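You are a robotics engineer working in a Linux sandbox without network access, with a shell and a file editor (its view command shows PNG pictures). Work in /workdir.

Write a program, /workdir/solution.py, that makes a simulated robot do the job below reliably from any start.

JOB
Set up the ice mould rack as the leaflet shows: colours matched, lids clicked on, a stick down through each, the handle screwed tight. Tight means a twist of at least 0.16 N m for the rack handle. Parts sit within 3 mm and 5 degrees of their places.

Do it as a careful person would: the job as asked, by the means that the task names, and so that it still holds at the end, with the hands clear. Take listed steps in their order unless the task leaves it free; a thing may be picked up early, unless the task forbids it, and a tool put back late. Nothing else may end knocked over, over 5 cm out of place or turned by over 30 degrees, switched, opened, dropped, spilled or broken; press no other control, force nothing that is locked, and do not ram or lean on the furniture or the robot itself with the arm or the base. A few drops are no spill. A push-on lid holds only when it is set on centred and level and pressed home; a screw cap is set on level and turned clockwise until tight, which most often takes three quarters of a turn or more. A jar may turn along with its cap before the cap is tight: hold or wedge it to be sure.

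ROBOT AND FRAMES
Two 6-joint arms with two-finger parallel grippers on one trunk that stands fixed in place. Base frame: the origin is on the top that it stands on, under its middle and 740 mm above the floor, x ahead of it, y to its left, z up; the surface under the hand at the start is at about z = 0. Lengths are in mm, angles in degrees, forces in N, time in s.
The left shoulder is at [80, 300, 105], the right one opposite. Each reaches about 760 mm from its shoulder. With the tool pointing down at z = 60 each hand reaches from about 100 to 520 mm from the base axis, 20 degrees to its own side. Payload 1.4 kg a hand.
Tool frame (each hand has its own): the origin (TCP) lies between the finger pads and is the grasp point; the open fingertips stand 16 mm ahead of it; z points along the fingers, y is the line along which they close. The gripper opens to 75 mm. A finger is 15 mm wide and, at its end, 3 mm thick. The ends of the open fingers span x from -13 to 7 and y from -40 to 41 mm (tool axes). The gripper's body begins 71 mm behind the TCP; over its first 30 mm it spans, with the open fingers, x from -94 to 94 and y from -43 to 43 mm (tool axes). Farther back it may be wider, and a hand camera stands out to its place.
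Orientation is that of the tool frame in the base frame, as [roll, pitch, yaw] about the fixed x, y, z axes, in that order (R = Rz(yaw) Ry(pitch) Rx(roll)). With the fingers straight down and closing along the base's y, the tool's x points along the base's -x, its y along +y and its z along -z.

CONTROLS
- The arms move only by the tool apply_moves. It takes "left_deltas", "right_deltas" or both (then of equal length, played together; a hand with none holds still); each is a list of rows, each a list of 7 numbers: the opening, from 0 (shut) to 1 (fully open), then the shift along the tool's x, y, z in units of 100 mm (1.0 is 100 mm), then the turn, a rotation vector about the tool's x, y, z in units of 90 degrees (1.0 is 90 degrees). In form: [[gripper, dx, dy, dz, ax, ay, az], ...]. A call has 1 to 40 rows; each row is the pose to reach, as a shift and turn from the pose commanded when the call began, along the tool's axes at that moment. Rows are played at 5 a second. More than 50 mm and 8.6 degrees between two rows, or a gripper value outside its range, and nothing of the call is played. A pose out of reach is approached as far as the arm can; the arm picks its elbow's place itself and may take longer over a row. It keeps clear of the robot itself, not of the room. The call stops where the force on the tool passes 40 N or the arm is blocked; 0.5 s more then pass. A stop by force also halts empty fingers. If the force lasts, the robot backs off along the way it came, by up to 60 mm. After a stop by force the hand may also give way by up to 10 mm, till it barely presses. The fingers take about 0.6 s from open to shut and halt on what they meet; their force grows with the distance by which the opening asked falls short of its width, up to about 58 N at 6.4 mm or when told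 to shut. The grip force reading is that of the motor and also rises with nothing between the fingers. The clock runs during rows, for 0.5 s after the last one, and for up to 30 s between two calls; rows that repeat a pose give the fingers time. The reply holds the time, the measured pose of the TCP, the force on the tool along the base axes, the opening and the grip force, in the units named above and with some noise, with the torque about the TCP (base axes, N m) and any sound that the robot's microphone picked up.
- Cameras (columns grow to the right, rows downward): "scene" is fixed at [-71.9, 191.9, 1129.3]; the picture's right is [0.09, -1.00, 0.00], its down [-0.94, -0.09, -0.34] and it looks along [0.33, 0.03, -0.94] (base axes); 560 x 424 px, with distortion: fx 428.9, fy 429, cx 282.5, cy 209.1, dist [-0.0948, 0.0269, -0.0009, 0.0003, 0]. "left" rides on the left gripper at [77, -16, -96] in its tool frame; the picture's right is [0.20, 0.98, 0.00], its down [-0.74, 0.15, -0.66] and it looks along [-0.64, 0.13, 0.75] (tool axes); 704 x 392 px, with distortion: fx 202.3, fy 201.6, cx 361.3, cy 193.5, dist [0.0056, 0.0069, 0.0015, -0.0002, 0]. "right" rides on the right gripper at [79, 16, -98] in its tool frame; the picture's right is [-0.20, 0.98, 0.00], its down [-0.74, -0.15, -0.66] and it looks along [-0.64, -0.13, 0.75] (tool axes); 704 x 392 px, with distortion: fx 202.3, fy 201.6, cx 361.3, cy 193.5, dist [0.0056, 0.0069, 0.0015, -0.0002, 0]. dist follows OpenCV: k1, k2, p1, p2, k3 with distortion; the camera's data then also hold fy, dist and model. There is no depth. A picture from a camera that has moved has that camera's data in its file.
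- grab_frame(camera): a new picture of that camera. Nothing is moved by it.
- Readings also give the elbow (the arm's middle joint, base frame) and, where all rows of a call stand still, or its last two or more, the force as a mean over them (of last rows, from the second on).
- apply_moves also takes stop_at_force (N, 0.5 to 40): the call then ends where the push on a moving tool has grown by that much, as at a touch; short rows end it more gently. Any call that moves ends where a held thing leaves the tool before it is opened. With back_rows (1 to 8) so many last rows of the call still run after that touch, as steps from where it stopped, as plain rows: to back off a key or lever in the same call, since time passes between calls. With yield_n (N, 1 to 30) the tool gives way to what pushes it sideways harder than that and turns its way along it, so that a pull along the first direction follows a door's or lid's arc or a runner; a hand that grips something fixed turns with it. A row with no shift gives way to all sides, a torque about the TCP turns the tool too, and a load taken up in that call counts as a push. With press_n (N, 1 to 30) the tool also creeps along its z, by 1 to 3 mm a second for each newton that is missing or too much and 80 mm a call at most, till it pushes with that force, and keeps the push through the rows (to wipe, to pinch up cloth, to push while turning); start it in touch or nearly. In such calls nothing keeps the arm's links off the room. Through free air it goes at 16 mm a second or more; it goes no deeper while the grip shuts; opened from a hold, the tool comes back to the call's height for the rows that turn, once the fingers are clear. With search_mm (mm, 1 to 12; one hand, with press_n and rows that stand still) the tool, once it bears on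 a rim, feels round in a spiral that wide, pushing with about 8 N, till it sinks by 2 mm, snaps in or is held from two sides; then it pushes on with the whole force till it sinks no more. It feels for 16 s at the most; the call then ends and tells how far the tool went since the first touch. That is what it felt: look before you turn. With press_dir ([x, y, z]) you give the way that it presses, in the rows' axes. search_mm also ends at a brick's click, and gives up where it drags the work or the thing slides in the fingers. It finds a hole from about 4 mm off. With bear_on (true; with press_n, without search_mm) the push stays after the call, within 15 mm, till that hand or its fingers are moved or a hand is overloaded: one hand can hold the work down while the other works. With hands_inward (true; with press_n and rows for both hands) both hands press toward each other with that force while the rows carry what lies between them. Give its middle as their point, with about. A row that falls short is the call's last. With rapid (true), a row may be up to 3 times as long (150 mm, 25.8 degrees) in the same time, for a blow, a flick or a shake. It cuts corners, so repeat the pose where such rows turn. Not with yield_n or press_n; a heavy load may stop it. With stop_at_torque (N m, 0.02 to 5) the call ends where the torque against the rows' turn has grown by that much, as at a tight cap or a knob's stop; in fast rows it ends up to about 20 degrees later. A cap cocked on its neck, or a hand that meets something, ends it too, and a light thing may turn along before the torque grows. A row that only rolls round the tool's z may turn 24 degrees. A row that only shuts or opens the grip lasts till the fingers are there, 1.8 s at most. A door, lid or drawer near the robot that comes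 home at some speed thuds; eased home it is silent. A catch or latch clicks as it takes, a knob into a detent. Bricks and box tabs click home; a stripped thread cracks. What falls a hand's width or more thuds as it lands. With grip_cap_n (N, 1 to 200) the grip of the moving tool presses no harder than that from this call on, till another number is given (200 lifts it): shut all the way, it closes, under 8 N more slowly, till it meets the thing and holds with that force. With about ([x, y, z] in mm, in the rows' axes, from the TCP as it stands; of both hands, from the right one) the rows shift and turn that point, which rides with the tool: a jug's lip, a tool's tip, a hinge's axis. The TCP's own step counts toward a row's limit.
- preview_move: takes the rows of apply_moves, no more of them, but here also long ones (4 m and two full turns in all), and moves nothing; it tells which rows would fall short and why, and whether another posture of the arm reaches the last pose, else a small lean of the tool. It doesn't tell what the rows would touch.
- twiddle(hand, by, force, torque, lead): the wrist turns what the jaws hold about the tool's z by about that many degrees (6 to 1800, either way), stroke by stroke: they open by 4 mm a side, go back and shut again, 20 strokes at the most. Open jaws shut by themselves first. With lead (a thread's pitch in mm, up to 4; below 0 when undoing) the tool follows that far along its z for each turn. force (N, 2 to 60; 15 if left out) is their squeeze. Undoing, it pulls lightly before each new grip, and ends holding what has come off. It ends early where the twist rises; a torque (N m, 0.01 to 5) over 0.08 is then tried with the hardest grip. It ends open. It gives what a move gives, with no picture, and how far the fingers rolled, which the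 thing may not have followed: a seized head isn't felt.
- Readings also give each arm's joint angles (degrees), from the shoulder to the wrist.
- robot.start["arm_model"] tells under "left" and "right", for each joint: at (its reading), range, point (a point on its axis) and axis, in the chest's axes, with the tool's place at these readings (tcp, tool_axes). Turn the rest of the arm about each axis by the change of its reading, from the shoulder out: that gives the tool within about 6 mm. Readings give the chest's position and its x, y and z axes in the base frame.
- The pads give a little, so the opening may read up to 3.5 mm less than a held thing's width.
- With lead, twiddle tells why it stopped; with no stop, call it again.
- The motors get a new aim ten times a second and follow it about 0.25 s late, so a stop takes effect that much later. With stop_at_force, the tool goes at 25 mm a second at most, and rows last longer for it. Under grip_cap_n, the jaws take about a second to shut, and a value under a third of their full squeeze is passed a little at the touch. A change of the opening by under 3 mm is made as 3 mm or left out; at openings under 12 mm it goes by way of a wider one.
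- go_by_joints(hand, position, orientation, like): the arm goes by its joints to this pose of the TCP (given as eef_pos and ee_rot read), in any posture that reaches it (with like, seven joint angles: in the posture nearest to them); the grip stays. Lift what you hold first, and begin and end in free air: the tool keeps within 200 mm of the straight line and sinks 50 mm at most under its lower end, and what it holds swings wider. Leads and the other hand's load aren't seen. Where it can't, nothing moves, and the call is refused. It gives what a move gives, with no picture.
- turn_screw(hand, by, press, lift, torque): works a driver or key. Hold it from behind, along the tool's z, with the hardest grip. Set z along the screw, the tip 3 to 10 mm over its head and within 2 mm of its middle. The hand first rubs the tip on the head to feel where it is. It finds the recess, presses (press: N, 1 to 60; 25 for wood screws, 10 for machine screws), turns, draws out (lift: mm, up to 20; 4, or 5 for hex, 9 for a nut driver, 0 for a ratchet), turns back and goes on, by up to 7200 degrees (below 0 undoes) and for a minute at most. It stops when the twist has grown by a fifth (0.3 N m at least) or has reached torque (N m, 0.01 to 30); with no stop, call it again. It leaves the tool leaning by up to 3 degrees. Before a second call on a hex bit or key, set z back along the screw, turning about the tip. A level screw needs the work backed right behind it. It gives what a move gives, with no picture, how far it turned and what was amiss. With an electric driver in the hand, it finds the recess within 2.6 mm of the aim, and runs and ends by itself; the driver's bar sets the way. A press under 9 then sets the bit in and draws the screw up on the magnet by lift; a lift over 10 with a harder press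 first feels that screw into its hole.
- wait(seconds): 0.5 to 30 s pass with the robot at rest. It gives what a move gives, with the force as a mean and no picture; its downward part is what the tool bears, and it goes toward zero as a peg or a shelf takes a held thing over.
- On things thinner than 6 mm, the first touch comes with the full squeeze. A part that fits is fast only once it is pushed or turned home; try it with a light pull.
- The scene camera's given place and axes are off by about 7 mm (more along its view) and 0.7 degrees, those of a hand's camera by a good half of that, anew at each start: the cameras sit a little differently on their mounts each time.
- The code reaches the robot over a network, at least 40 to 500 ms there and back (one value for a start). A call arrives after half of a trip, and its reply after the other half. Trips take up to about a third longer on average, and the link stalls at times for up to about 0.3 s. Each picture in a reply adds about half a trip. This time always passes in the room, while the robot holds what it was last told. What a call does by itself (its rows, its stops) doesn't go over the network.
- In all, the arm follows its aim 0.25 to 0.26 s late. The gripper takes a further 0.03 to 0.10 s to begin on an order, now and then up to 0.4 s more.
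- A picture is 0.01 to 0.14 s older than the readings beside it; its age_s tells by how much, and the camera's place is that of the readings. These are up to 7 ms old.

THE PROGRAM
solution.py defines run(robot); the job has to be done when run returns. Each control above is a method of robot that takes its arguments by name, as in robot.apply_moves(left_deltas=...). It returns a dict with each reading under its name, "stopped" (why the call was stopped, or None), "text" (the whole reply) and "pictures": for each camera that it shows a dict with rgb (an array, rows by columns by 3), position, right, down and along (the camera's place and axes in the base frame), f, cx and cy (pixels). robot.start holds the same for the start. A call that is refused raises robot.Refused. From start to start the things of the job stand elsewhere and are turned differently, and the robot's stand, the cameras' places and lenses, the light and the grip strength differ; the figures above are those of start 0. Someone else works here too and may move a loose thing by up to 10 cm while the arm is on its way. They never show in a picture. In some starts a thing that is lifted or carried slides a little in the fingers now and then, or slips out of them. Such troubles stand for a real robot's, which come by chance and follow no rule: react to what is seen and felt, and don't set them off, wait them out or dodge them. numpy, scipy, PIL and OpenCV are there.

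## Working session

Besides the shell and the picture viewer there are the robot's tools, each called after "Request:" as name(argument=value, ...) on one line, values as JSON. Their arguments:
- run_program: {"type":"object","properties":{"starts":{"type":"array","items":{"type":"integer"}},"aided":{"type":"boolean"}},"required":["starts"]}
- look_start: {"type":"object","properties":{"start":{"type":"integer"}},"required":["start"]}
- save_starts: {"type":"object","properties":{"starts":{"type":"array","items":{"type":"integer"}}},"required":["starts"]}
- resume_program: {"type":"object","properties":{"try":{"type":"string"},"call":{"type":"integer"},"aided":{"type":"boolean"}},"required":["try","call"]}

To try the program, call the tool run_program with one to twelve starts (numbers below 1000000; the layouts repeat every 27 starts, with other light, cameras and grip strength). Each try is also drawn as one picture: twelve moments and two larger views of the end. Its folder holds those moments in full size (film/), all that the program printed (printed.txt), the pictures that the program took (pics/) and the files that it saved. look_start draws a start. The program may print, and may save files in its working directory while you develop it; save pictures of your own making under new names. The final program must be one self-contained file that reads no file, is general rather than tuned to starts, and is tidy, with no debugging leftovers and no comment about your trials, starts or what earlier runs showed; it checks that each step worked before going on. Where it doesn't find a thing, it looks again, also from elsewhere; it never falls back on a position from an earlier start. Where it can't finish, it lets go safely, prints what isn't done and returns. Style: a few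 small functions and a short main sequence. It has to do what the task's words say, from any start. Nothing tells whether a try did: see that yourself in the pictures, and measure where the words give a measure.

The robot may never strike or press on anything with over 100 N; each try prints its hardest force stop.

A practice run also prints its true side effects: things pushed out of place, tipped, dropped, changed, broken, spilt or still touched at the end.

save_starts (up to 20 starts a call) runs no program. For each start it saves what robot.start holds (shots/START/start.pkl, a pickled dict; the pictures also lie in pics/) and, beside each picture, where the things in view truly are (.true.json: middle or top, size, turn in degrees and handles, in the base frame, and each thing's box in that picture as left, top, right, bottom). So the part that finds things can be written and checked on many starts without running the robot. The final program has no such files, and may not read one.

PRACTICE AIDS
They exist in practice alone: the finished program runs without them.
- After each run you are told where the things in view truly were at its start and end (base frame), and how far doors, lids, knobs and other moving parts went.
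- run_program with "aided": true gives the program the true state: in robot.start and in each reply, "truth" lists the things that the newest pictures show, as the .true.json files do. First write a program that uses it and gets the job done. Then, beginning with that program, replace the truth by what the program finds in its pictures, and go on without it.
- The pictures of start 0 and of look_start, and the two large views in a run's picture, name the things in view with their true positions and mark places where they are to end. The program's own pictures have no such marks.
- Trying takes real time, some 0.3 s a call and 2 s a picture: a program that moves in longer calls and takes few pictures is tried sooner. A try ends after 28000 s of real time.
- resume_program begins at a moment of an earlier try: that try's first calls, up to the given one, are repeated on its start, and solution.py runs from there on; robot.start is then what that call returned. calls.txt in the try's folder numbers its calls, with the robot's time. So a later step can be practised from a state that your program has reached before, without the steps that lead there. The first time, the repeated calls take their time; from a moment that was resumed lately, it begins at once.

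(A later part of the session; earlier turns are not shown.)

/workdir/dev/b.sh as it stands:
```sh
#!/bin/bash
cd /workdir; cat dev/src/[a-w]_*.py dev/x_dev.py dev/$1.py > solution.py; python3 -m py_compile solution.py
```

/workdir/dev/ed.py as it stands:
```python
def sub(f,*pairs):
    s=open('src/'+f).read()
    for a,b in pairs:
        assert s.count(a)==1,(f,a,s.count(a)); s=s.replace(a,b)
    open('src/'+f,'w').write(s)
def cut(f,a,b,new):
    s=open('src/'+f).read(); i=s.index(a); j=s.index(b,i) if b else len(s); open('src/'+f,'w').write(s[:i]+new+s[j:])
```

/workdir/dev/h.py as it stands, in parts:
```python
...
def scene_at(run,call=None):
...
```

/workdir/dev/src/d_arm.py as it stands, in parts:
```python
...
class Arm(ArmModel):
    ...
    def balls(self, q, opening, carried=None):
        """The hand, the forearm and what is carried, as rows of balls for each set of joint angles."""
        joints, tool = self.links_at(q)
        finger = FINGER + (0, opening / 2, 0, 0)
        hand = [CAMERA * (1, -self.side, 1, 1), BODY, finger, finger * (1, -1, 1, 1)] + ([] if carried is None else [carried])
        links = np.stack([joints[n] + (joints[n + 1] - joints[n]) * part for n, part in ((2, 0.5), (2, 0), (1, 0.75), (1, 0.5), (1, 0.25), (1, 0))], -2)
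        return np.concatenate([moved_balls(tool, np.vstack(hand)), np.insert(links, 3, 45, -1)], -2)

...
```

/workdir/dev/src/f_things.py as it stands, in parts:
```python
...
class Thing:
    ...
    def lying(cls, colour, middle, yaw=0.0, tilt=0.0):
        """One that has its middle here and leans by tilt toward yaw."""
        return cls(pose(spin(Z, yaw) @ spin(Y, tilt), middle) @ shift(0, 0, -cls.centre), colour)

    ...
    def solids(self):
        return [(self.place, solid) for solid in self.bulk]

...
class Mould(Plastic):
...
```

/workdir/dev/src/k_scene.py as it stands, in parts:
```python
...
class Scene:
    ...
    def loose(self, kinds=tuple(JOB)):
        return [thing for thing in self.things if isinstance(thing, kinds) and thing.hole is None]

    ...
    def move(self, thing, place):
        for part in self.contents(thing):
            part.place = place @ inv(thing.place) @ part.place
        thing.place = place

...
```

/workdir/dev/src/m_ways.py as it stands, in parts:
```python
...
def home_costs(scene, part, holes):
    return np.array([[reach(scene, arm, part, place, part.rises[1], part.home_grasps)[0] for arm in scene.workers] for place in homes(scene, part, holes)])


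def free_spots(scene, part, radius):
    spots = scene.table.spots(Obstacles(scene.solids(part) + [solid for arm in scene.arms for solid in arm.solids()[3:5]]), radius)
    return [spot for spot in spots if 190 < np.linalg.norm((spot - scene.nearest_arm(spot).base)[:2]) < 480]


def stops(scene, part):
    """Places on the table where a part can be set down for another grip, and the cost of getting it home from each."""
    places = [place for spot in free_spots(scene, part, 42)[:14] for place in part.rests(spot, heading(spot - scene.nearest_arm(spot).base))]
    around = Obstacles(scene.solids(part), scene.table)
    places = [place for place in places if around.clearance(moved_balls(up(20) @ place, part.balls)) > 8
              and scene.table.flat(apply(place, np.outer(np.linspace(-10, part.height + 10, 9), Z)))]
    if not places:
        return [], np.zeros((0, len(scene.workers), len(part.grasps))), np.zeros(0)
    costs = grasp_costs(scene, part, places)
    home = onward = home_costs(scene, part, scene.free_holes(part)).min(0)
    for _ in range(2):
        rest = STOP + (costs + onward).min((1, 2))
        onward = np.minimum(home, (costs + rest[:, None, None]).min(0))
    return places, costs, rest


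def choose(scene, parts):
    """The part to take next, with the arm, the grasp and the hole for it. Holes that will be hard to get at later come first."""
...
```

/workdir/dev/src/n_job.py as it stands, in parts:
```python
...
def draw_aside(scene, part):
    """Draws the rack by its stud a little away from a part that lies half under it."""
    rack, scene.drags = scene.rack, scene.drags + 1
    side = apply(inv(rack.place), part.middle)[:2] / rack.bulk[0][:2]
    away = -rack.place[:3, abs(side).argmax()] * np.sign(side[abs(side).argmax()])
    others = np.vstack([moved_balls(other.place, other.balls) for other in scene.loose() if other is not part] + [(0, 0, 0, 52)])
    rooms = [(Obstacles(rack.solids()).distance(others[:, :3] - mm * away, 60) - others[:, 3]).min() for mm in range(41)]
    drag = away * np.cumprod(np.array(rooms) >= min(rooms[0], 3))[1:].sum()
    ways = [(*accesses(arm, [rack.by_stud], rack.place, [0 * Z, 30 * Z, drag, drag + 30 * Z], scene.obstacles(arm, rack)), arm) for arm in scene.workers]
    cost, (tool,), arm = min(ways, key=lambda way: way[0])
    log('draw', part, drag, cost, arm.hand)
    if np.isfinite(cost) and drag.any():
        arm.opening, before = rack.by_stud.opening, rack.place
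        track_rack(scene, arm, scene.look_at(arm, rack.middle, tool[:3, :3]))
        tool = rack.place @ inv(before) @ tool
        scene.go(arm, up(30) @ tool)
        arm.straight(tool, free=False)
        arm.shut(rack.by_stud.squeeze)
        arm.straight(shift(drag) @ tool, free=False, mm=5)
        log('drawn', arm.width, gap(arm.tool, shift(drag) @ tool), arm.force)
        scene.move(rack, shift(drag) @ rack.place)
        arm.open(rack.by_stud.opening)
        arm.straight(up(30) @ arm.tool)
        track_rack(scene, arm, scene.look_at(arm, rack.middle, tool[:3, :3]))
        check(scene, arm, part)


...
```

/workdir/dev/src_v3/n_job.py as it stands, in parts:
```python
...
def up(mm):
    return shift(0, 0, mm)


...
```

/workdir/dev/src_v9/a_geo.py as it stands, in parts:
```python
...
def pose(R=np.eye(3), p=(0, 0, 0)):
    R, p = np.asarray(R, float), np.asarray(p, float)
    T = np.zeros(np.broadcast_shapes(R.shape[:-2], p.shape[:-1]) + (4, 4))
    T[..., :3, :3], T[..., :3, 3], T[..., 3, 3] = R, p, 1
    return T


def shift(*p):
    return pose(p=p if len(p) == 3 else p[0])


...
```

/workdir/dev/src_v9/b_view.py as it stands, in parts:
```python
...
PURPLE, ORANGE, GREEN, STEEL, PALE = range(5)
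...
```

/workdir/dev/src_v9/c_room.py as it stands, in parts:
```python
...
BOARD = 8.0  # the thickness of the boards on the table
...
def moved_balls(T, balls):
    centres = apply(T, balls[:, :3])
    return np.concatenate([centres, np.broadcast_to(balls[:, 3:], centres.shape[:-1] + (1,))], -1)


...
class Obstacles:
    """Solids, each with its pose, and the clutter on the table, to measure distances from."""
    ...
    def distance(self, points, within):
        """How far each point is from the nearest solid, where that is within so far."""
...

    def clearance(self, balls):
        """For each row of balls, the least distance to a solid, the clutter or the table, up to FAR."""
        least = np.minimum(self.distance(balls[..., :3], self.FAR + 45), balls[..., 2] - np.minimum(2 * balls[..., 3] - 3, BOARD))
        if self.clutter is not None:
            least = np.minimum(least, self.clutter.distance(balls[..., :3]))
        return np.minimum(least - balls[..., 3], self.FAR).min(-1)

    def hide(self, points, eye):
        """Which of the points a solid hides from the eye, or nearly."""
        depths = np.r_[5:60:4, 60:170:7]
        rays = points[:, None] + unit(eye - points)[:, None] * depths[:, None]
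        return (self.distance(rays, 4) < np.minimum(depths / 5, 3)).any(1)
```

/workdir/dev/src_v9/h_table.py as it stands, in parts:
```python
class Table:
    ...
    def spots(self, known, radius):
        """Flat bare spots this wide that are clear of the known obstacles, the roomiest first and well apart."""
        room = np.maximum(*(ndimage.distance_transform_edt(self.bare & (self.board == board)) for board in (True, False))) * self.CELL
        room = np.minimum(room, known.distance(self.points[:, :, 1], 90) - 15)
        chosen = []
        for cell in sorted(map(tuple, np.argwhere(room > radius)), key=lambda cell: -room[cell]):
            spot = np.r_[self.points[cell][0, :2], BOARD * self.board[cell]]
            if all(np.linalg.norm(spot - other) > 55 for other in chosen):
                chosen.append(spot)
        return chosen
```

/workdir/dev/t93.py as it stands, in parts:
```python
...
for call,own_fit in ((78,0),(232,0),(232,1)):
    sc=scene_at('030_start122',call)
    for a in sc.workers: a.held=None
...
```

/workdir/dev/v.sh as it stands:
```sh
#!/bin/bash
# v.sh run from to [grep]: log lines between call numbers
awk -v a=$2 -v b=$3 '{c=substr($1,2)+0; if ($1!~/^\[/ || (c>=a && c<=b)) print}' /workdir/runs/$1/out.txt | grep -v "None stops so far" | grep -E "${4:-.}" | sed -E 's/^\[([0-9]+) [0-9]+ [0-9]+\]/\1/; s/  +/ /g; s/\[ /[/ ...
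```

```bash
cd /workdir/dev; cat > t96.py <<'EOF'
from h import *
for call in (78,183):
    sc=scene_at('030_start122',call)
    for a in sc.arms: a.held=None
    sc.move(sc.rack,shift(-40*X)@sc.rack.place); m=[m for m in sc.loose(Mould) if m.colour==GREEN][:2]; m[1].place=Mould.lying(GREEN,np.array((381,172,21.)),107,84.5).place
    print([s.round().tolist() for s in free_spots(sc,m[0],42)],[s.round().tolist() for s in free_spots(sc,m[0],32)])
    for x in m:
        x.failures=[]
        P,c,rest=stops(sc,x); print(len(P),rest); print((c+rest[:,None,None]).min(0,initial=np.inf)); print('home',home_costs(sc,x,[4,5]).min(0))
        w=choose(sc,[x]); print(w and (w[1].hand,x.grasps.index(w[2]),w[3]))
EOF
python3 t96.py
```

```text
[[-10.0, 600.0, 0.0], [30.0, 640.0, 0.0], [60.0, 590.0, 0.0], [100.0, 630.0, 0.0], [140.0, 580.0, 0.0], [170.0, 630.0, 0.0], [190.0, 550.0, 0.0], [230.0, -440.0, 0.0], [230.0, 630.0, 0.0], [0.0, 540.0, 0.0], [260.0, -350.0, 0.0], [-30.0, 660.0, 0.0], [420.0, 60.0, 0.0], [90.0, 80.0, 0.0], [280.0, 440.0, 8.0], [370.0, 290.0, 8.0], [430.0, 0.0, 0.0], [110.0, -50.0, 0.0], [240.0, -210.0, 8.0]] [[-10.0, 600.0, 0.0], [30.0, 640.0, 0.0], [60.0, 590.0, 0.0], [100.0, 630.0, 0.0], [140.0, 580.0, 0.0], [170.0, 630.0, 0.0], [190.0, 550.0, 0.0], [230.0, -440.0, 0.0], [230.0, 630.0, 0.0], [0.0, 540.0, 0.0], [260.0, -350.0, 0.0], [-30.0, 660.0, 0.0], [420.0, 60.0, 0.0], [90.0, 80.0, 0.0], [280.0, 440.0, 8.0], [370.0, 290.0, 8.0], [430.0, 0.0, 0.0], [110.0, -50.0, 0.0], [240.0, -210.0, 8.0], [110.0, 10.0, 0.0], [280.0, -410.0, 0.0], [280.0, 660.0, 0.0], [470.0, 430.0, 0.0], [40.0, -100.0, 0.0], [-40.0, -100.0, 0.0], [-40.0, 100.0, 0.0], [150.0, -470.0, 0.0], [240.0, 520.0, 0.0], [470.0, 370.0, 0.0], [320.0, -340.0, 0.0], [440.0, 500.0, 0.0], [390.0, 350.0,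 8.0], [450.0, 110.0, 0.0], [450.0, 190.0, 0.0], [320.0, -90.0, 8.0]]
0 []
[[inf inf inf inf inf inf inf inf inf inf inf inf inf inf inf inf inf inf inf inf inf inf inf inf inf inf inf]
 [inf inf inf inf inf inf inf inf inf inf inf inf inf inf inf inf inf inf inf inf inf inf inf inf inf inf inf]]
home [[2.15 1.61 1.22 0.83 0.42 0.01 0.75 1.33 1.76 2.74  inf  inf  inf  inf  inf  inf  inf  inf  inf  inf  inf  inf  inf  inf  inf  inf  inf]
 [2.04 1.61 1.21 0.82 0.42 0.25 0.87 1.34 1.84 3.52  inf  inf  inf  inf  inf  inf  inf  inf  inf  inf  inf  inf  inf  inf  inf  inf  inf]]
None
0 []
[[inf inf inf inf inf inf inf inf inf inf inf inf inf inf inf inf inf inf inf inf inf inf inf inf inf inf inf]
 [inf inf inf inf inf inf inf inf inf inf inf inf inf inf inf inf inf inf inf inf inf inf inf inf inf inf inf]]
home [[2.15 1.61 1.22 0.83 0.42 0.01 0.75 1.33 1.76 2.74  inf  inf  inf  inf  inf  inf  inf  inf  inf  inf  inf  inf  inf  inf  inf  inf  inf]
 [2.04 1.61 1.21 0.82 0.42 0.25 0.87 1.34 1.84 3.52  inf  inf  inf  inf  inf  inf  inf  inf  inf  inf  inf  inf  inf  inf  inf  inf  inf]]
None
[[-10.0, 600.0, 0.0], [0.0, 530.0, 0.0], [30.0, 640.0, 0.0], [40.0, 570.0, 0.0], [80.0, 610.0, 0.0], [120.0, 570.0, 0.0], [140.0, 630.0, 0.0], [180.0, 550.0, 0.0], [200.0, 610.0, 0.0], [230.0, -440.0, 0.0], [500.0, 490.0, 0.0], [260.0, -350.0, 0.0], [250.0, 640.0, 0.0], [-30.0, 660.0, 0.0], [420.0, 60.0, 0.0], [350.0, 310.0, 8.0], [90.0, 80.0, 0.0], [300.0, 430.0, 8.0], [480.0, 420.0, 0.0], [430.0, 0.0, 0.0], [110.0, -50.0, 0.0], [240.0, -210.0, 8.0]] [[-10.0, 600.0, 0.0], [0.0, 530.0, 0.0], [30.0, 640.0, 0.0], [40.0, 570.0, 0.0], [80.0, 610.0, 0.0], [120.0, 570.0, 0.0], [140.0, 630.0, 0.0], [180.0, 550.0, 0.0], [200.0, 610.0, 0.0], [230.0, -440.0, 0.0], [500.0, 490.0, 0.0], [260.0, -350.0, 0.0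], [250.0, 640.0, 0.0], [-30.0, 660.0, 0.0], [420.0, 60.0, 0.0], [350.0, 310.0, 8.0], [90.0, 80.0, 0.0], [300.0, 430.0, 8.0], [480.0, 420.0, 0.0], [430.0, 0.0, 0.0], [110.0, -50.0, 0.0], [240.0, -210.0, 8.0], [280.0, -410.0, 0.0], [380.0, 360.0, 8.0], [240.0, 530.0, 0.0], [40.0, -100.0, 0.0], [-40.0, -100.0, 0.0], [-40.0, 100.0, 0.0], [80.0, 670.0, 0.0], [150.0, -470.0, 0.0], [180.0, 670.0, 0.0], [400.0, 280.0, 8.0], [110.0, 10.0, 0.0], [240.0, 430.0, 8.0], [320.0, -340.0, 0.0], [440.0, 500.0, 0.0], [470.0, 360.0, 0.0], [450.0, 110.0, 0.0], [450.0, 190.0, 0.0], [320.0, -90.0, 8.0], [140.0, 510.0, 0.0]]
0 []
[[inf inf inf inf inf inf inf inf inf inf inf inf inf inf inf inf inf inf inf inf inf inf inf inf inf inf inf]
 [inf inf inf inf inf inf inf inf inf inf inf inf inf inf inf inf inf inf inf inf inf inf inf inf inf inf inf]]
home [[2.15 1.61 1.22 0.82 0.41 0.01 0.75 1.33 1.79 2.74  inf  inf  inf  inf  inf  inf  inf  inf  inf  inf  inf  inf  inf  inf  inf  inf  inf]
 [2.02 1.61 1.21 0.82 0.42 0.23 0.87 1.34 1.84 3.52  inf  inf  inf  inf  inf  inf  inf  inf  inf  inf  inf  inf  inf  inf  inf  inf  inf]]
None
0 []
[[inf inf inf inf inf inf inf inf inf inf inf inf inf inf inf inf inf inf inf inf inf inf inf inf inf inf inf]
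 [inf inf inf inf inf inf inf inf inf inf inf inf inf inf inf inf inf inf inf inf inf inf inf inf inf inf inf]]
home [[2.15 1.61 1.22 0.82 0.41 0.01 0.75 1.33 1.79 2.74  inf  inf  inf  inf  inf  inf  inf  inf  inf  inf  inf  inf  inf  inf  inf  inf  inf]
 [2.02 1.61 1.21 0.82 0.42 0.23 0.87 1.34 1.84 3.52  inf  inf  inf  inf  inf  inf  inf  inf  inf  inf  inf  inf  inf  inf  inf  inf  inf]]
('left', 9, np.int64(5))
```

```bash
cd /workdir/dev; cat > /tmp/e.py <<'EOF'
from ed import *
cut('c_room.py','    def clearance(self','    def hide(self','''    def apart(self, balls):
        """For each row of balls, the least distance to a solid or the clutter, up to FAR."""
        least = self.distance(balls[..., :3], self.FAR + 45)
        if self.clutter is not None:
            least = np.minimum(least, self.clutter.distance(balls[..., :3]))
        return np.minimum(least - balls[..., 3], self.FAR).min(-1)

    def clearance(self, balls):
        """The same with the table, on which the hand's thick parts also keep clear of a board."""
        heights, radii = balls[..., 2], balls[..., 3]
        return np.minimum(self.apart(balls), (heights - np.minimum(2 * radii - 3, BOARD) - radii).min(-1))

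''')
sub('m_ways.py',("around.clearance(moved_balls(up(20) @ place, part.balls)) > 8","around.apart(moved_balls(place, part.balls)) > 10"),
("free_spots(scene, part, 42)[:14]","free_spots(scene, part, 42)[:16]"))
sub('h_table.py',("> 55 for other in chosen","> 65 for other in chosen"))
sub('n_job.py',("""    rooms = [(Obstacles(rack.solids()).distance(others[:, :3] - mm * away, 60) - others[:, 3]).min() for mm in range(41)]
    drag = away * np.cumprod(np.array(rooms) >= min(rooms[0], 3))[1:].sum()
""","""    rooms = Obstacles(rack.solids()).apart(moved_balls(pose(p=np.outer(range(41), -away)), others))
    drag = away * np.cumprod(rooms[1:] >= min(rooms[0], 3)).sum()
"""))
EOF
PYTHONPATH=. python3 /tmp/e.py; sed -i '/free_spots/d; s/; print((c+rest.*//' t96.py; time python3 t96.py; grep -n "clearance" src/*.py | cut -c1-150
```

```text
58 [ 5.02 19.98 11.6   9.01  5.02 19.77 19.26  9.02  5.02  9.17 19.29  9.    5.02  8.95 16.4  19.23  5.03 11.18 18.73 13.53  5.27 12.34 20.34 22.89  5.05 20.64 17.06 12.34  5.03 18.52  9.35 20.01  5.25
 19.63 15.94 10.04  5.03 20.44 19.17 11.2   5.28 17.93 23.92 20.73  5.34  5.4  22.68 11.16  5.02  8.96  9.82 17.56  5.01  9.27  9.51 10.51  5.34 23.73]
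('left', 24, None)
60 [ 5.02 19.98 11.6   9.01  5.02 19.77 19.26  9.02  5.02  9.17 19.29  9.    5.02  8.95 16.4  19.23  5.03 11.18 18.73 13.53  5.27 12.34 21.93 24.23  5.05 20.64 17.06 12.34  5.03 18.52  9.35 20.01  5.16
 17.52 15.94 10.04  5.03 20.44 19.17 11.2   6.01 19.95 15.94 11.62  5.28 17.93 23.92 22.32  5.34  5.4  22.68 11.16  5.02  8.96  9.82 17.56  5.01  9.27  9.67 10.51]
('left', 12, None)
59 [ 5.02 19.37  9.36  9.01  5.03 19.83 12.34  8.99  5.02 19.71  9.36  9.03  5.02  9.57 14.97  9.01  5.01  8.95 14.51 16.33  5.03 11.18 14.5  13.52  5.25 12.34 20.34 22.89  5.54 19.4  11.53 19.05  5.03
 17.29  9.35 19.4   5.25 19.02 19.   10.04  5.01  8.81  8.75 11.57  5.03 10.34  8.75  9.55  5.25 19.03  9.34 20.88  5.34  5.32 23.73  5.26 19.33 23.81 21.61]
('left', 24, None)
59 [ 5.02 19.92  9.36  9.01  5.03 20.27 12.34  8.99  5.02 20.    9.36  9.03  5.02  9.57 14.97  9.01  5.01  8.95 14.51 16.33  5.03 11.18 14.5  13.52  5.25 12.34 21.93 24.23  5.54 19.94 11.53 19.53  5.03
 17.29  9.35 19.95  5.16 16.29 19.4  10.04  6.01 19.89 19.37 11.62  5.01  8.81 10.21 10.76  5.03 10.34  9.39  9.55  5.25 19.54  9.34 21.33  5.34  5.32 25.31]
('left', 9, np.int64(5))
src/c_room.py:72:    def clearance(self, balls):
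src/d_arm.py:149:        return np.minimum(obstacles.clearance(self.balls(q, opening, carried)), self.own_room(q, opening) - 5)
src/m_ways.py:13:    room = Obstacles(scene.rack.solids()).clearance(moved_balls(pose(p=shifts + 20 * Z) @ part.place, part.balls))
real	0m14.650s
user	0m14.771s
sys	0m0.080s
```

```bash
cd /workdir/dev; ./b.sh e20
```

```text
(no output)
```

Request:
run_program(starts=[122,133,137,140,139,141,142,126,118,119,129,131], aided=true)

```text
start 122: the program ran to its end; ended at 754 s after 464 calls; force stops 0; side effects: none; picture: runs/035_start122/film.png
truly, at the start (base frame, mm): ice mould rack middle [287.0, 103.0, 31.0], turned -88.0 degrees; purple ice mould middle [323.0, 365.0, 43.0], turned -90.0 degrees; lolly stick middle [395.0, -75.0, 65.0], turned -90.0 degrees; purple ice mould middle [539.0, 407.0, 35.0], turned -55.0 degrees; lolly stick middle [395.0, -111.0, 65.0], turned -90.0 degrees; orange ice mould middle [90.0, 481.0, 35.0], turned -29.0 degrees; lolly stick middle [395.0, -147.0, 65.0], turned -90.0 degrees; orange ice mould middle [150.0, 440.0, 21.0], turned 86.0 degrees; lolly stick middle [395.0, -183.0, 65.0], turned -90.0 degrees; green ice mould middle [381.0, 172.0, 21.0], turned 17.0 degrees; lolly stick middle [395.0, -219.0, 65.0], turned -90.0 degrees; green ice mould middle [148.0, 296.0, 21.0], turned 92.0 degrees; lolly stick middle [395.0, -255.0, 65.0], turned -90.0 degrees; purple mould lid middle [475.0, -241.0, 13.0], turned 82.0 degrees; purple mould lid middle [323.0, -165.0, 21.0], turned -90.0 degrees; orange mould lid middle [318.0, -251.0, 21.0], turned -48.0 degrees
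truly, at the end (base frame, mm): ice mould rack middle [282.0, 100.0, 31.0], turned -87.0 degrees; purple ice mould middle [323.0, 178.0, 41.0], turned -134.0 degrees; lolly stick middle [395.0, -75.0, 65.0], turned -90.0 degrees; purple ice mould middle [232.0, 175.0, 41.0], turned -115.0 degrees; lolly stick middle [395.0, -111.0, 65.0], turned -90.0 degrees; orange ice mould middle [328.0, 103.0, 41.0], turned -150.0 degrees; lolly stick middle [395.0, -147.0, 65.0], turned -90.0 degrees; orange ice mould middle [235.0, 99.0, 41.0], turned -108.0 degrees; lolly stick middle [395.0, -183.0, 65.0], turned -90.0 degrees; green ice mould middle [379.0, 172.0, 21.0], turned 31.0 degrees; lolly stick middle [395.0, -219.0, 65.0], turned -90.0 degrees; green ice mould middle [239.0, 23.0, 41.0], turned -33.0 degrees; lolly stick middle [395.0, -255.0, 65.0], turned -90.0 degrees; purple mould lid middle [475.0, -241.0, 13.0], turned 82.0 degrees; purple mould lid middle [323.0, -165.0, 21.0], turned -90.0 degrees; orange mould lid middle [318.0, -251.0, 21.0], turned -48.0 degrees
Not done: 1 x mould, 6 x lid, 6 x stick, 1 x handle

start 133: the program ran to its end; ended at 1354 s after 866 calls; force stops 0; side effects: none; picture: runs/035_start133/film.png
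truly, at the start (base frame, mm): ice mould rack middle [290.0, 250.0, 31.0], turned -90.0 degrees; purple ice mould middle [323.0, 515.0, 43.0], turned -90.0 degrees; lolly stick middle [395.0, 75.0, 65.0], turned -90.0 degrees; purple ice mould middle [110.0, 450.0, 35.0], turned -101.0 degrees; lolly stick middle [395.0, 39.0, 65.0], turned -90.0 degrees; orange ice mould middle [427.0, 446.0, 43.0], turned -110.0 degrees; lolly stick middle [395.0, 3.0, 65.0], turned -90.0 degrees; orange ice mould middle [214.0, 418.0, 43.0], turned -162.0 degrees; lolly stick middle [395.0, -33.0, 65.0], turned -90.0 degrees; green ice mould middle [360.0, 595.0, 43.0], turned 81.0 degrees; lolly stick middle [395.0, -69.0, 65.0], turned -90.0 degrees; green ice mould middle [434.0, 325.0, 35.0], turned -3.0 degrees; lolly stick middle [395.0, -105.0, 65.0], turned -90.0 degrees; purple mould lid middle [219.0, -125.0, 19.0], turned -1.0 degrees; purple mould lid middle [323.0, -15.0, 21.0], turned -90.0 degrees; orange mould lid middle [451.0, -87.0, 17.0], turned -104.0 degrees
truly, at the end (base frame, mm): ice mould rack middle [290.0, 250.0, 31.0], turned -90.0 degrees; lolly stick middle [336.0, 325.0, 66.0], turned 92.0 degrees; purple ice mould middle [335.0, 326.0, 41.0], turned -166.0 degrees; lolly stick middle [246.0, 326.0, 66.0], turned -90.0 degrees; orange ice mould middle [337.0, 251.0, 41.0], turned 171.0 degrees; lolly stick middle [244.0, 251.0, 66.0], turned -91.0 degrees; lolly stick middle [245.0, 174.0, 66.0], turned -90.0 degrees; green ice mould middle [336.0, 173.0, 41.0], turned 47.0 degrees; lolly stick middle [336.0, 173.0, 66.0], turned -90.0 degrees; purple mould lid middle [335.0, 326.0, 81.0], turned 92.0 degrees; purple mould lid middle [245.0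, 326.0, 81.0], turned 90.0 degrees; orange mould lid middle [337.0, 251.0, 81.0], turned -90.0 degrees; orange mould lid middle [245.0, 250.0, 81.0], turned -91.0 degrees; green mould lid middle [336.0, 173.0, 81.0], turned -90.0 degrees; green mould lid middle [245.0, 174.0, 81.0], turned 90.0 degrees; rack handle middle [290.0, 250.0, 107.0], turned -125.0 degrees
The rack is set up.

start 137: the program ran to its end; ended at 1584 s after 910 calls; force stops 0; side effects: none; picture: runs/035_start137/film.png
truly, at the start (base frame, mm): ice mould rack middle [281.0, 260.0, 31.0], turned -90.0 degrees; purple ice mould middle [323.0, 515.0, 43.0], turned -90.0 degrees; lolly stick middle [395.0, 75.0, 65.0], turned -90.0 degrees; purple ice mould middle [239.0, 434.0, 43.0], turned -26.0 degrees; lolly stick middle [395.0, 39.0, 65.0], turned -90.0 degrees; orange ice mould middle [416.0, 609.0, 43.0], turned 105.0 degrees; lolly stick middle [395.0, 3.0, 65.0], turned -90.0 degrees; orange ice mould middle [47.0, 550.0, 35.0], turned 73.0 degrees; lolly stick middle [395.0, -33.0, 65.0], turned -90.0 degrees; green ice mould middle [314.0, 589.0, 43.0], turned -75.0 degrees; lolly stick middle [395.0, -69.0, 65.0], turned -90.0 degrees; green ice mould middle [208.0, 715.0, 35.0], turned 1.0 degrees; lolly stick middle [395.0, -105.0, 65.0], turned -90.0 degrees; purple mould lid middle [215.0, -155.0, 17.0], turned -54.0 degrees; purple mould lid middle [323.0, -15.0, 21.0], turned -90.0 degrees; orange mould lid middle [441.0, 108.0, 17.0], turned -99.0 degrees
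truly, at the end (base frame, mm): ice mould rack middle [281.0, 260.0, 31.0], turned -90.0 degrees; purple ice mould middle [327.0, 336.0, 41.0], turned -124.0 degrees; lolly stick middle [327.0, 336.0, 66.0], turned 90.0 degrees; lolly stick middle [236.0, 335.0, 66.0], turned -90.0 degrees; orange ice mould middle [328.0, 260.0, 41.0], turned 61.0 degrees; lolly stick middle [235.0, 259.0, 66.0], turned -90.0 degrees; green ice mould middle [328.0, 185.0, 41.0], turned -157.0 degrees; lolly stick middle [236.0, 183.0, 66.0], turned -90.0 degrees; lolly stick middle [329.0, 185.0, 66.0], turned -89.0 degrees; purple mould lid middle [327.0, 336.0, 81.0], turned 90.0 degrees; purple mould lid middle [235.0, 336.0, 81.0], turned 90.0 degrees; orange mould lid middle [328.0, 260.0, 81.0], turned 90.0 degrees; orange mould lid middle [235.0, 259.0, 81.0], turned 90.0 degrees; green mould lid middle [328.0, 185.0, 81.0], turned -89.0 degrees; green mould lid middle [236.0, 183.0, 81.0], turned -90.0 degrees; rack handle middle [281.0, 260.0, 107.0], turned 142.0 degrees
The rack is set up.

start 140: the program ran to its end; ended at 1494 s after 876 calls; force stops 0; side effects: none; picture: runs/035_start140/film.png
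truly, at the start (base frame, mm): ice mould rack middle [290.0, 250.0, 31.0], turned -90.0 degrees; purple ice mould middle [323.0, 515.0, 43.0], turned -90.0 degrees; lolly stick middle [395.0, 75.0, 65.0], turned -90.0 degrees; purple ice mould middle [276.0, 423.0, 43.0], turned -74.0 degrees; lolly stick middle [395.0, 39.0, 65.0], turned -90.0 degrees; orange ice mould middle [391.0, 588.0, 43.0], turned -19.0 degrees; lolly stick middle [395.0, 3.0, 65.0], turned -90.0 degrees; orange ice mould middle [82.0, 487.0, 35.0], turned 8.0 degrees; lolly stick middle [395.0, -33.0, 65.0], turned -90.0 degrees; green ice mould middle [442.0, 360.0, 35.0], turned 107.0 degrees; lolly stick middle [395.0, -69.0, 65.0], turned -90.0 degrees; green ice mould middle [115.0, 604.0, 35.0], turned 4.0 degrees; lolly stick middle [395.0, -105.0, 65.0], turned -90.0 degrees; purple mould lid middle [78.0, 158.0, 13.0], turned -108.0 degrees; purple mould lid middle [323.0, -15.0, 21.0], turned -90.0 degrees; orange mould lid middle [420.0, 146.0, 13.0], turned -176.0 degrees
truly, at the end (base frame, mm): ice mould rack middle [290.0, 250.0, 31.0], turned -90.0 degrees; purple ice mould middle [336.0, 325.0, 41.0], turned -124.0 degrees; lolly stick middle [336.0, 326.0, 66.0], turned -89.0 degrees; purple ice mould middle [243.0, 326.0, 41.0], turned -98.0 degrees; lolly stick middle [244.0, 249.0, 66.0], turned -90.0 degrees; orange ice mould middle [245.0, 249.0, 41.0], turned 169.0 degrees; lolly stick middle [243.0, 327.0, 66.0], turned 90.0 degrees; orange ice mould middle [337.0, 250.0, 41.0], turned -89.0 degrees; lolly stick middle [242.0, 173.0, 66.0], turned -90.0 degrees; green ice mould middle [243.0, 173.0, 41.0], turned -15.0 degrees; lolly stick middle [337.0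, 251.0, 66.0], turned -93.0 degrees; green ice mould middle [336.0, 173.0, 41.0], turned -112.0 degrees; lolly stick middle [336.0, 174.0, 66.0], turned -89.0 degrees; purple mould lid middle [336.0, 325.0, 81.0], turned -89.0 degrees; purple mould lid middle [243.0, 326.0, 81.0], turned 90.0 degrees; orange mould lid middle [337.0, 250.0, 81.0], turned 90.0 degrees
Not done: 1 x handle

start 139: the program ran to its end; ended at 1171 s after 854 calls; force stops 0; side effects: none; picture: runs/035_start139/film.png
truly, at the start (base frame, mm): ice mould rack middle [290.0, 200.0, 31.0], turned -90.0 degrees; purple ice mould middle [323.0, 465.0, 43.0], turned -90.0 degrees; lolly stick middle [395.0, 25.0, 65.0], turned -90.0 degrees; purple ice mould middle [508.0, 471.0, 35.0], turned 167.0 degrees; lolly stick middle [395.0, -11.0, 65.0], turned -90.0 degrees; orange ice mould middle [349.0, 567.0, 43.0], turned 73.0 degrees; lolly stick middle [395.0, -47.0, 65.0], turned -90.0 degrees; orange ice mould middle [243.0, 541.0, 43.0], turned -90.0 degrees; lolly stick middle [395.0, -83.0, 65.0], turned -90.0 degrees; green ice mould middle [163.0, 395.0, 21.0], turned 129.0 degrees; lolly stick middle [395.0, -119.0, 65.0], turned -90.0 degrees; green ice mould middle [97.0, 494.0, 35.0], turned -159.0 degrees; lolly stick middle [395.0, -155.0, 65.0], turned -90.0 degrees; purple mould lid middle [107.0, -132.0, 13.0], turned -137.0 degrees; purple mould lid middle [323.0, -65.0, 21.0], turned -90.0 degrees; orange mould lid middle [450.0, 110.0, 13.0], turned -83.0 degrees
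truly, at the end (base frame, mm): ice mould rack middle [290.0, 200.0, 31.0], turned -90.0 degrees; purple ice mould middle [244.0, 276.0, 41.0], turned -135.0 degrees; lolly stick middle [338.0, 275.0, 66.0], turned -92.0 degrees; purple ice mould middle [337.0, 275.0, 41.0], turned 141.0 degrees; lolly stick middle [244.0, 276.0, 66.0], turned -89.0 degrees; lolly stick middle [245.0, 200.0, 66.0], turned -89.0 degrees; orange ice mould middle [336.0, 199.0, 41.0], turned -167.0 degrees; lolly stick middle [336.0, 199.0, 66.0], turned -89.0 degrees; green ice mould middle [337.0, 125.0, 41.0], turned 24.0 degrees; lolly stick middle [337.0, 126.0, 66.0], turned -89.0 degrees; green ice mould middle [243.0, 125.0, 41.0], turned 76.0 degrees; lolly stick middle [243.0, 126.0, 66.0], turned -91.0 degrees; purple mould lid middle [244.0, 276.0, 81.0], turned -89.0 degrees; purple mould lid middle [337.0, 275.0, 81.0], turned -93.0 degrees; orange mould lid middle [336.0, 199.0, 81.0], turned -89.0 degrees; orange mould lid middle [245.0, 200.0, 81.0], turned 91.0 degrees
The rack is set up.

start 141: the program ran to its end; ended at 1750 s after 1016 calls; force stops 0; side effects: none; picture: runs/035_start141/film.png
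truly, at the start (base frame, mm): ice mould rack middle [288.0, -47.0, 31.0], turned -87.0 degrees; purple ice mould middle [323.0, 215.0, 43.0], turned -90.0 degrees; lolly stick middle [395.0, -225.0, 65.0], turned -90.0 degrees; purple ice mould middle [146.0, 136.0, 21.0], turned -68.0 degrees; lolly stick middle [395.0, -261.0, 65.0], turned -90.0 degrees; orange ice mould middle [48.0, 110.0, 35.0], turned 142.0 degrees; lolly stick middle [395.0, -297.0, 65.0], turned -90.0 degrees; orange ice mould middle [403.0, 295.0, 43.0], turned -70.0 degrees; lolly stick middle [395.0, -333.0, 65.0], turned -90.0 degrees; green ice mould middle [443.0, 13.0, 35.0], turned -164.0 degrees; lolly stick middle [395.0, -369.0, 65.0], turned -90.0 degrees; green ice mould middle [411.0, 141.0, 43.0], turned 100.0 degrees; purple mould lid middle [192.0, -441.0, 17.0], turned -109.0 degrees; purple mould lid middle [323.0, -315.0, 21.0], turned -90.0 degrees; orange mould lid middle [302.0, -413.0, 21.0], turned 92.0 degrees; orange mould lid middle [237.0, -225.0, 21.0], turned 25.0 degrees
truly, at the end (base frame, mm): ice mould rack middle [288.0, -47.0, 31.0], turned -87.0 degrees; purple ice mould middle [329.0, 31.0, 41.0], turned -133.0 degrees; lolly stick middle [333.0, -45.0, 66.0], turned -87.0 degrees; purple ice mould middle [237.0, 27.0, 41.0], turned 76.0 degrees; lolly stick middle [339.0, -121.0, 66.0], turned 91.0 degrees; orange ice mould middle [333.0, -44.0, 41.0], turned 160.0 degrees; lolly stick middle [237.0, 26.0, 66.0], turned 93.0 degrees; orange ice mould middle [242.0, -49.0, 41.0], turned -127.0 degrees; lolly stick middle [246.0, -126.0, 66.0], turned 90.0 degrees; green ice mould middle [340.0, -121.0, 41.0], turned -161.0 degrees; lolly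 stick middle [242.0, -49.0, 66.0], turned 92.0 degrees; green ice mould middle [246.0, -126.0, 41.0], turned 53.0 degrees; lolly stick middle [330.0, 30.0, 66.0], turned 92.0 degrees; purple mould lid middle [237.0, 27.0, 81.0], turned 93.0 degrees; purple mould lid middle [329.0, 31.0, 81.0], turned 93.0 degrees; orange mould lid middle [333.0, -44.0, 81.0], turned -87.0 degrees
The rack is set up.

start 142: the program ran to its end; ended at 1282 s after 930 calls; force stops 0; side effects: none; picture: runs/035_start142/film.png
truly, at the start (base frame, mm): ice mould rack middle [290.0, 150.0, 31.0], turned -90.0 degrees; purple ice mould middle [323.0, 415.0, 43.0], turned -90.0 degrees; lolly stick middle [395.0, -25.0, 65.0], turned -90.0 degrees; lolly stick middle [395.0, -61.0, 65.0], turned -90.0 degrees; orange ice mould middle [162.0, 623.0, 35.0], turned -37.0 degrees; lolly stick middle [395.0, -97.0, 65.0], turned -90.0 degrees; orange ice mould middle [161.0, 444.0, 35.0], turned 66.0 degrees; lolly stick middle [395.0, -133.0, 65.0], turned -90.0 degrees; green ice mould middle [423.0, 408.0, 43.0], turned 69.0 degrees; lolly stick middle [395.0, -169.0, 65.0], turned -90.0 degrees; green ice mould middle [211.0, 335.0, 43.0], turned 57.0 degrees; lolly stick middle [395.0, -205.0, 65.0], turned -90.0 degrees; purple mould lid middle [517.0, -188.0, 13.0], turned 62.0 degrees; purple mould lid middle [323.0, -115.0, 21.0], turned -90.0 degrees; orange mould lid middle [142.0, -71.0, 13.0], turned 19.0 degrees; orange mould lid middle [281.0, -10.0, 21.0], turned 90.0 degrees
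truly, at the end (base frame, mm): ice mould rack middle [290.0, 150.0, 31.0], turned -90.0 degrees; lolly stick middle [337.0, 150.0, 66.0], turned -92.0 degrees; purple ice mould middle [337.0, 226.0, 41.0], turned -36.0 degrees; lolly stick middle [337.0, 226.0, 66.0], turned -90.0 degrees; lolly stick middle [245.0, 226.0, 66.0], turned -90.0 degrees; orange ice mould middle [337.0, 150.0, 41.0], turned -25.0 degrees; lolly stick middle [337.0, 72.0, 66.0], turned -90.0 degrees; green ice mould middle [337.0, 73.0, 41.0], turned -71.0 degrees; lolly stick middle [244.0, 150.0, 66.0], turned -90.0 degrees; green ice mould middle [243.0, 74.0, 41.0], turned -15.0 degrees; lolly stick middle [244.0, 73.0, 66.0], turned -91.0 degrees; purple mould lid middle [337.0, 226.0, 81.0], turned 90.0 degrees; purple mould lid middle [245.0, 225.0, 81.0], turned -90.0 degrees; orange mould lid middle [244.0, 149.0, 81.0], turned -90.0 degrees; orange mould lid middle [337.0, 150.0, 81.0], turned 90.0 degrees; green mould lid middle [337.0, 73.0, 81.0], turned -90.0 degrees
The rack is set up.

start 126: the program ran to its end; ended at 1206 s after 870 calls; force stops 0; side effects: none; picture: runs/035_start126/film.png
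truly, at the start (base frame, mm): ice mould rack middle [283.0, 247.0, 31.0], turned -95.0 degrees; purple ice mould middle [323.0, 515.0, 43.0], turned -90.0 degrees; lolly stick middle [395.0, 75.0, 65.0], turned -90.0 degrees; purple ice mould middle [442.0, 343.0, 35.0], turned -178.0 degrees; lolly stick middle [395.0, 39.0, 65.0], turned -90.0 degrees; orange ice mould middle [147.0, 517.0, 21.0], turned 84.0 degrees; lolly stick middle [395.0, 3.0, 65.0], turned -90.0 degrees; orange ice mould middle [117.0, 703.0, 35.0], turned -51.0 degrees; lolly stick middle [395.0, -33.0, 65.0], turned -90.0 degrees; green ice mould middle [216.0, 432.0, 43.0], turned 47.0 degrees; lolly stick middle [395.0, -69.0, 65.0], turned -90.0 degrees; green ice mould middle [405.0, 418.0, 43.0], turned 86.0 degrees; lolly stick middle [395.0, -105.0, 65.0], turned -90.0 degrees; purple mould lid middle [183.0, -61.0, 17.0], turned 8.0 degrees; purple mould lid middle [323.0, -15.0, 21.0], turned -90.0 degrees; orange mould lid middle [435.0, 153.0, 13.0], turned -174.0 degrees
truly, at the end (base frame, mm): ice mould rack middle [283.0, 247.0, 31.0], turned -95.0 degrees; lolly stick middle [328.0, 242.0, 66.0], turned -96.0 degrees; purple ice mould middle [334.0, 318.0, 41.0], turned -81.0 degrees; lolly stick middle [243.0, 327.0, 66.0], turned -95.0 degrees; lolly stick middle [238.0, 250.0, 66.0], turned -95.0 degrees; orange ice mould middle [329.0, 242.0, 41.0], turned -80.0 degrees; lolly stick middle [322.0, 167.0, 66.0], turned -95.0 degrees; green ice mould middle [322.0, 167.0, 41.0], turned -19.0 degrees; lolly stick middle [334.0, 318.0, 66.0], turned 84.0 degrees; lolly stick middle [232.0, 173.0, 66.0], turned -95.0 degrees; purple mould lid middle [243.0, 327.0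, 81.0], turned 85.0 degrees; purple mould lid middle [334.0, 318.0, 81.0], turned 86.0 degrees; orange mould lid middle [237.0, 250.0, 81.0], turned 85.0 degrees; orange mould lid middle [329.0, 242.0, 81.0], turned -95.0 degrees; green mould lid middle [231.0, 174.0, 81.0], turned -95.0 degrees; green mould lid middle [322.0, 167.0, 81.0], turned 86.0 degrees
The rack is set up.

start 118: the program ran to its end; ended at 1323 s after 783 calls; force stops 0; side effects: none; picture: runs/035_start118/film.png
truly, at the start (base frame, mm): ice mould rack middle [290.0, 150.0, 31.0], turned -90.0 degrees; purple ice mould middle [323.0, 415.0, 43.0], turned -90.0 degrees; lolly stick middle [395.0, -25.0, 65.0], turned -90.0 degrees; purple ice mould middle [220.0, 386.0, 43.0], turned 149.0 degrees; lolly stick middle [395.0, -61.0, 65.0], turned -90.0 degrees; orange ice mould middle [408.0, 478.0, 43.0], turned -35.0 degrees; lolly stick middle [395.0, -97.0, 65.0], turned -90.0 degrees; lolly stick middle [395.0, -133.0, 65.0], turned -90.0 degrees; green ice mould middle [320.0, 500.0, 43.0], turned -16.0 degrees; lolly stick middle [395.0, -169.0, 65.0], turned -90.0 degrees; green ice mould middle [441.0, 246.0, 35.0], turned 157.0 degrees; lolly stick middle [395.0, -205.0, 65.0], turned -90.0 degrees; purple mould lid middle [107.0, -99.0, 13.0], turned 38.0 degrees; purple mould lid middle [323.0, -115.0, 21.0], turned -90.0 degrees; orange mould lid middle [444.0, 54.0, 13.0], turned -109.0 degrees; orange mould lid middle [323.0, -39.0, 21.0], turned -90.0 degrees
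truly, at the end (base frame, mm): ice mould rack middle [290.0, 150.0, 31.0], turned -90.0 degrees; purple ice mould middle [244.0, 225.0, 41.0], turned -124.0 degrees; lolly stick middle [338.0, 225.0, 66.0], turned -90.0 degrees; purple ice mould middle [337.0, 224.0, 41.0], turned 105.0 degrees; lolly stick middle [244.0, 225.0, 66.0], turned -90.0 degrees; orange ice mould middle [337.0, 150.0, 41.0], turned -135.0 degrees; lolly stick middle [338.0, 151.0, 66.0], turned -90.0 degrees; orange ice mould middle [244.0, 149.0, 45.0], turned -168.0 degrees; lolly stick middle [245.0, 74.0, 66.0], turned -93.0 degrees; green ice mould middle [245.0, 74.0, 41.0], turned -105.0 degrees; lolly stick middle [282.0, 86.0, 47.0], turned -172.0 degrees; green ice mould middle [337.0, 75.0, 41.0], turned 124.0 degrees; lolly stick middle [163.0, 79.0, 26.0], turned -90.0 degrees; purple mould lid middle [244.0, 225.0, 81.0], turned 90.0 degrees; purple mould lid middle [337.0, 224.0, 81.0], turned -90.0 degrees; orange mould lid middle [337.0, 150.0, 81.0], turned -90.0 degrees
Not done: 2 x stick, 1 x handle

start 119: the program ran to its end; ended at 1387 s after 958 calls; force stops 0; side effects: none; picture: runs/035_start119/film.png
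truly, at the start (base frame, mm): ice mould rack middle [240.0, 200.0, 31.0], turned -90.0 degrees; purple ice mould middle [274.0, 465.0, 43.0], turned -89.0 degrees; lolly stick middle [345.0, 25.0, 65.0], turned -90.0 degrees; purple ice mould middle [352.0, 541.0, 43.0], turned 51.0 degrees; lolly stick middle [345.0, -11.0, 65.0], turned -90.0 degrees; orange ice mould middle [222.0, 543.0, 43.0], turned -163.0 degrees; lolly stick middle [345.0, -47.0, 65.0], turned -90.0 degrees; orange ice mould middle [121.0, 634.0, 35.0], turned -67.0 degrees; lolly stick middle [345.0, -83.0, 65.0], turned -90.0 degrees; green ice mould middle [333.0, 377.0, 43.0], turned 154.0 degrees; lolly stick middle [345.0, -119.0, 65.0], turned -90.0 degrees; green ice mould middle [98.0, 449.0, 21.0], turned -106.0 degrees; lolly stick middle [345.0, -155.0, 65.0], turned -90.0 degrees; purple mould lid middle [462.0, -84.0, 13.0], turned -121.0 degrees; purple mould lid middle [273.0, -65.0, 21.0], turned -90.0 degrees; orange mould lid middle [185.0, -86.0, 21.0], turned 29.0 degrees
truly, at the end (base frame, mm): ice mould rack middle [236.0, 203.0, 31.0], turned -91.0 degrees; purple ice mould middle [284.0, 276.0, 41.0], turned -138.0 degrees; lolly stick middle [285.0, 276.0, 66.0], turned -91.0 degrees; lolly stick middle [282.0, 203.0, 66.0], turned -91.0 degrees; orange ice mould middle [282.0, 202.0, 41.0], turned 111.0 degrees; lolly stick middle [281.0, 126.0, 66.0], turned -92.0 degrees; green ice mould middle [280.0, 126.0, 41.0], turned 95.0 degrees; lolly stick middle [191.0, 204.0, 66.0], turned -91.0 degrees; green ice mould middle [189.0, 129.0, 41.0], turned 43.0 degrees; lolly stick middle [189.0, 128.0, 66.0], turned -92.0 degrees; purple mould lid middle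 [193.0, 280.0, 81.0], turned -92.0 degrees; purple mould lid middle [284.0, 276.0, 81.0], turned -91.0 degrees; orange mould lid middle [191.0, 204.0, 81.0], turned 88.0 degrees; orange mould lid middle [282.0, 202.0, 81.0], turned -92.0 degrees; green mould lid middle [280.0, 126.0, 81.0], turned 88.0 degrees; green mould lid middle [189.0, 129.0, 81.0], turned 88.0 degrees
The rack is set up.

start 129: the program ran to its end; ended at 1254 s after 881 calls; force stops 0; side effects: none; picture: runs/035_start129/film.png
truly, at the start (base frame, mm): ice mould rack middle [274.0, 263.0, 31.0], turned -89.0 degrees; purple ice mould middle [322.0, 514.0, 43.0], turned -90.0 degrees; lolly stick middle [395.0, 75.0, 65.0], turned -90.0 degrees; purple ice mould middle [479.0, 523.0, 21.0], turned 93.0 degrees; lolly stick middle [395.0, 39.0, 65.0], turned -90.0 degrees; orange ice mould middle [151.0, 467.0, 21.0], turned -104.0 degrees; lolly stick middle [395.0, 3.0, 65.0], turned -90.0 degrees; orange ice mould middle [279.0, 624.0, 43.0], turned 25.0 degrees; lolly stick middle [395.0, -33.0, 65.0], turned -90.0 degrees; green ice mould middle [129.0, 621.0, 35.0], turned 70.0 degrees; lolly stick middle [395.0, -69.0, 65.0], turned -90.0 degrees; green ice mould middle [85.0, 458.0, 35.0], turned -42.0 degrees; lolly stick middle [395.0, -105.0, 65.0], turned -90.0 degrees; purple mould lid middle [116.0, -157.0, 13.0], turned -146.0 degrees; purple mould lid middle [323.0, -15.0, 21.0], turned -90.0 degrees; orange mould lid middle [443.0, 19.0, 18.0], turned -83.0 degrees
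truly, at the end (base frame, mm): ice mould rack middle [274.0, 263.0, 31.0], turned -89.0 degrees; purple ice mould middle [227.0, 339.0, 41.0], turned -107.0 degrees; lolly stick middle [319.0, 338.0, 66.0], turned 92.0 degrees; purple ice mould middle [319.0, 339.0, 41.0], turned 136.0 degrees; lolly stick middle [227.0, 339.0, 66.0], turned 91.0 degrees; orange ice mould middle [229.0, 261.0, 41.0], turned 10.0 degrees; lolly stick middle [321.0, 264.0, 66.0], turned -91.0 degrees; orange ice mould middle [321.0, 264.0, 41.0], turned 15.0 degrees; lolly stick middle [229.0, 261.0, 66.0], turned -89.0 degrees; green ice mould middle [322.0, 187.0, 41.0], turned -36.0 degrees; lolly stick middle [230.0, 186.0, 66.0], turned -88.0 degrees; green ice mould middle [230.0, 186.0, 41.0], turned -132.0 degrees; lolly stick middle [323.0, 187.0, 66.0], turned -90.0 degrees; purple mould lid middle [227.0, 339.0, 81.0], turned 91.0 degrees; purple mould lid middle [319.0, 339.0, 81.0], turned 91.0 degrees; orange mould lid middle [229.0, 261.0, 81.0], turned -89.0 degrees
The rack is set up.

start 131: the program ran to its end; ended at 1304 s after 871 calls; force stops 0; side effects: none; picture: runs/035_start131/film.png
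truly, at the start (base frame, mm): ice mould rack middle [290.0, 250.0, 31.0], turned -90.0 degrees; purple ice mould middle [312.0, 519.0, 43.0], turned -89.0 degrees; lolly stick middle [395.0, 75.0, 65.0], turned -90.0 degrees; purple ice mould middle [417.0, 622.0, 43.0], turned -14.0 degrees; lolly stick middle [395.0, 39.0, 65.0], turned -90.0 degrees; orange ice mould middle [319.0, 435.0, 43.0], turned -125.0 degrees; lolly stick middle [395.0, 3.0, 65.0], turned -90.0 degrees; orange ice mould middle [237.0, 526.0, 43.0], turned -44.0 degrees; lolly stick middle [395.0, -33.0, 65.0], turned -90.0 degrees; green ice mould middle [445.0, 333.0, 35.0], turned 144.0 degrees; lolly stick middle [395.0, -69.0, 65.0], turned -90.0 degrees; green ice mould middle [542.0, 511.0, 35.0], turned 133.0 degrees; lolly stick middle [395.0, -105.0, 65.0], turned -90.0 degrees; purple mould lid middle [517.0, -50.0, 13.0], turned 81.0 degrees; purple mould lid middle [323.0, -15.0, 21.0], turned -90.0 degrees; orange mould lid middle [96.0, -131.0, 13.0], turned -82.0 degrees
truly, at the end (base frame, mm): ice mould rack middle [290.0, 250.0, 31.0], turned -90.0 degrees; lolly stick middle [337.0, 327.0, 66.0], turned 90.0 degrees; purple ice mould middle [336.0, 327.0, 41.0], turned -61.0 degrees; lolly stick middle [243.0, 249.0, 66.0], turned -90.0 degrees; orange ice mould middle [338.0, 249.0, 41.0], turned 165.0 degrees; lolly stick middle [244.0, 327.0, 66.0], turned 89.0 degrees; lolly stick middle [245.0, 175.0, 66.0], turned -85.0 degrees; green ice mould middle [336.0, 175.0, 41.0], turned 34.0 degrees; lolly stick middle [338.0, 249.0, 66.0], turned -92.0 degrees; lolly stick middle [336.0, 175.0, 66.0], turned -89.0 degrees; purple mould lid middle [336.0, 327.0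, 81.0], turned -90.0 degrees; purple mould lid middle [244.0, 326.0, 81.0], turned 89.0 degrees; orange mould lid middle [338.0, 249.0, 81.0], turned -92.0 degrees; orange mould lid middle [243.0, 250.0, 81.0], turned -90.0 degrees; green mould lid middle [336.0, 175.0, 81.0], turned 91.0 degrees; green mould lid middle [245.0, 175.0, 81.0], turned -86.0 degrees
The rack is set up.
```

```bash
cd /workdir/dev; cp ../solution.py /workdir/dev/sol_035.py; for s in 133 137 139 141 142 126 119 129 131; do echo "== $s: $(W=70 ./v.sh 035_start$s 0 9999 'TROUBLE|LOST|no way|swept|Trace' | sed 's/TROUBLE //; s/the //' | tr '\n' ';' | cut -c1-900)"; done; echo; W=130 ./v.sh 035_start122 80 200 "draw|rack|TROUBLE|check|choose" | head -24
```

```text
== 133: 
== 137: 
== 139: 
== 141: 677 handle did not go in;700 handle did not go in;747 handle did not go in;773 handle did not go in;778 handle has turned in the fingers;
== 142: 598 stick did not go in;648 stick did not go in;738 handle did not go in;
== 126: 597 stick did not go in;609 stick did not go in;
== 119: 695 handle did not go in;717 handle did not go in;
== 129: 
== 131: 88 handle seemed to be gone;181 purple mould did not go in;

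81 rack [-0.4 -1.2 0. -0. 0. -0.2] 0.95
85 drawn 7.80 [25.3 -24.3 -2.7 5.4 5.6 -0.3] [9.4 1.7 1.8]
89 rack [0.2 -5.5 -0. -0. 0. -0.1] 0.08
96 TROUBLE the rack has been moved
96 draw green mould [-40. -0.8 0. ] [0.] left
98 rack [-1.9 0. 0. -0. 0. -0.2] 0.96
102 drawn 7.90 [23.8 -20.6 -2.7 4.7 5. -0. ] [10.3 0.4 1.3]
106 rack [-3.3 -4.1 -0. -0. -0. 0.4] 0.08
113 TROUBLE the rack has been moved
113 choose purple mould [322.6 362.5 46.7] 0.38 left 5 0
115 check purple mould [323.9 363.5 44.3] 0.54 0.75
115 choose purple mould [323.9 363.5 44.3] 0.54 left 5 0
125 rack [-1.7 0.7 0. -0. 0. -0.1] 0.98
127 rack near [-1.2 0.2 0. -0. 0. 0.2] 0.93
140 choose orange mould [91.2 479.8 44.6] 0.90 left 5 2
142 check orange mould [92.4 480.4 42.3] 1.06 0.96
142 choose orange mould [92.4 480.4 42.3] 1.06 left 5 2
150 rack [2.3 0.2 0. -0. 0. -0.2] 0.97
152 rack near [-0.6 0.1 0. -0. 0. 0.1] 0.89
167 choose purple mould [538.4 397. 36.2] 0.54 left 4 1
169 check purple mould [534.6 403.1 36.2] 0.51 0.46
176 check again purple mould [535.4 404.4 36.2] 0.81 0.72
176 choose purple mould [535.4 404.4 36.2] 0.81 left 4 1
189 rack [-0.3 -1.5 0. -0. 0. -0.3] 0.92
```

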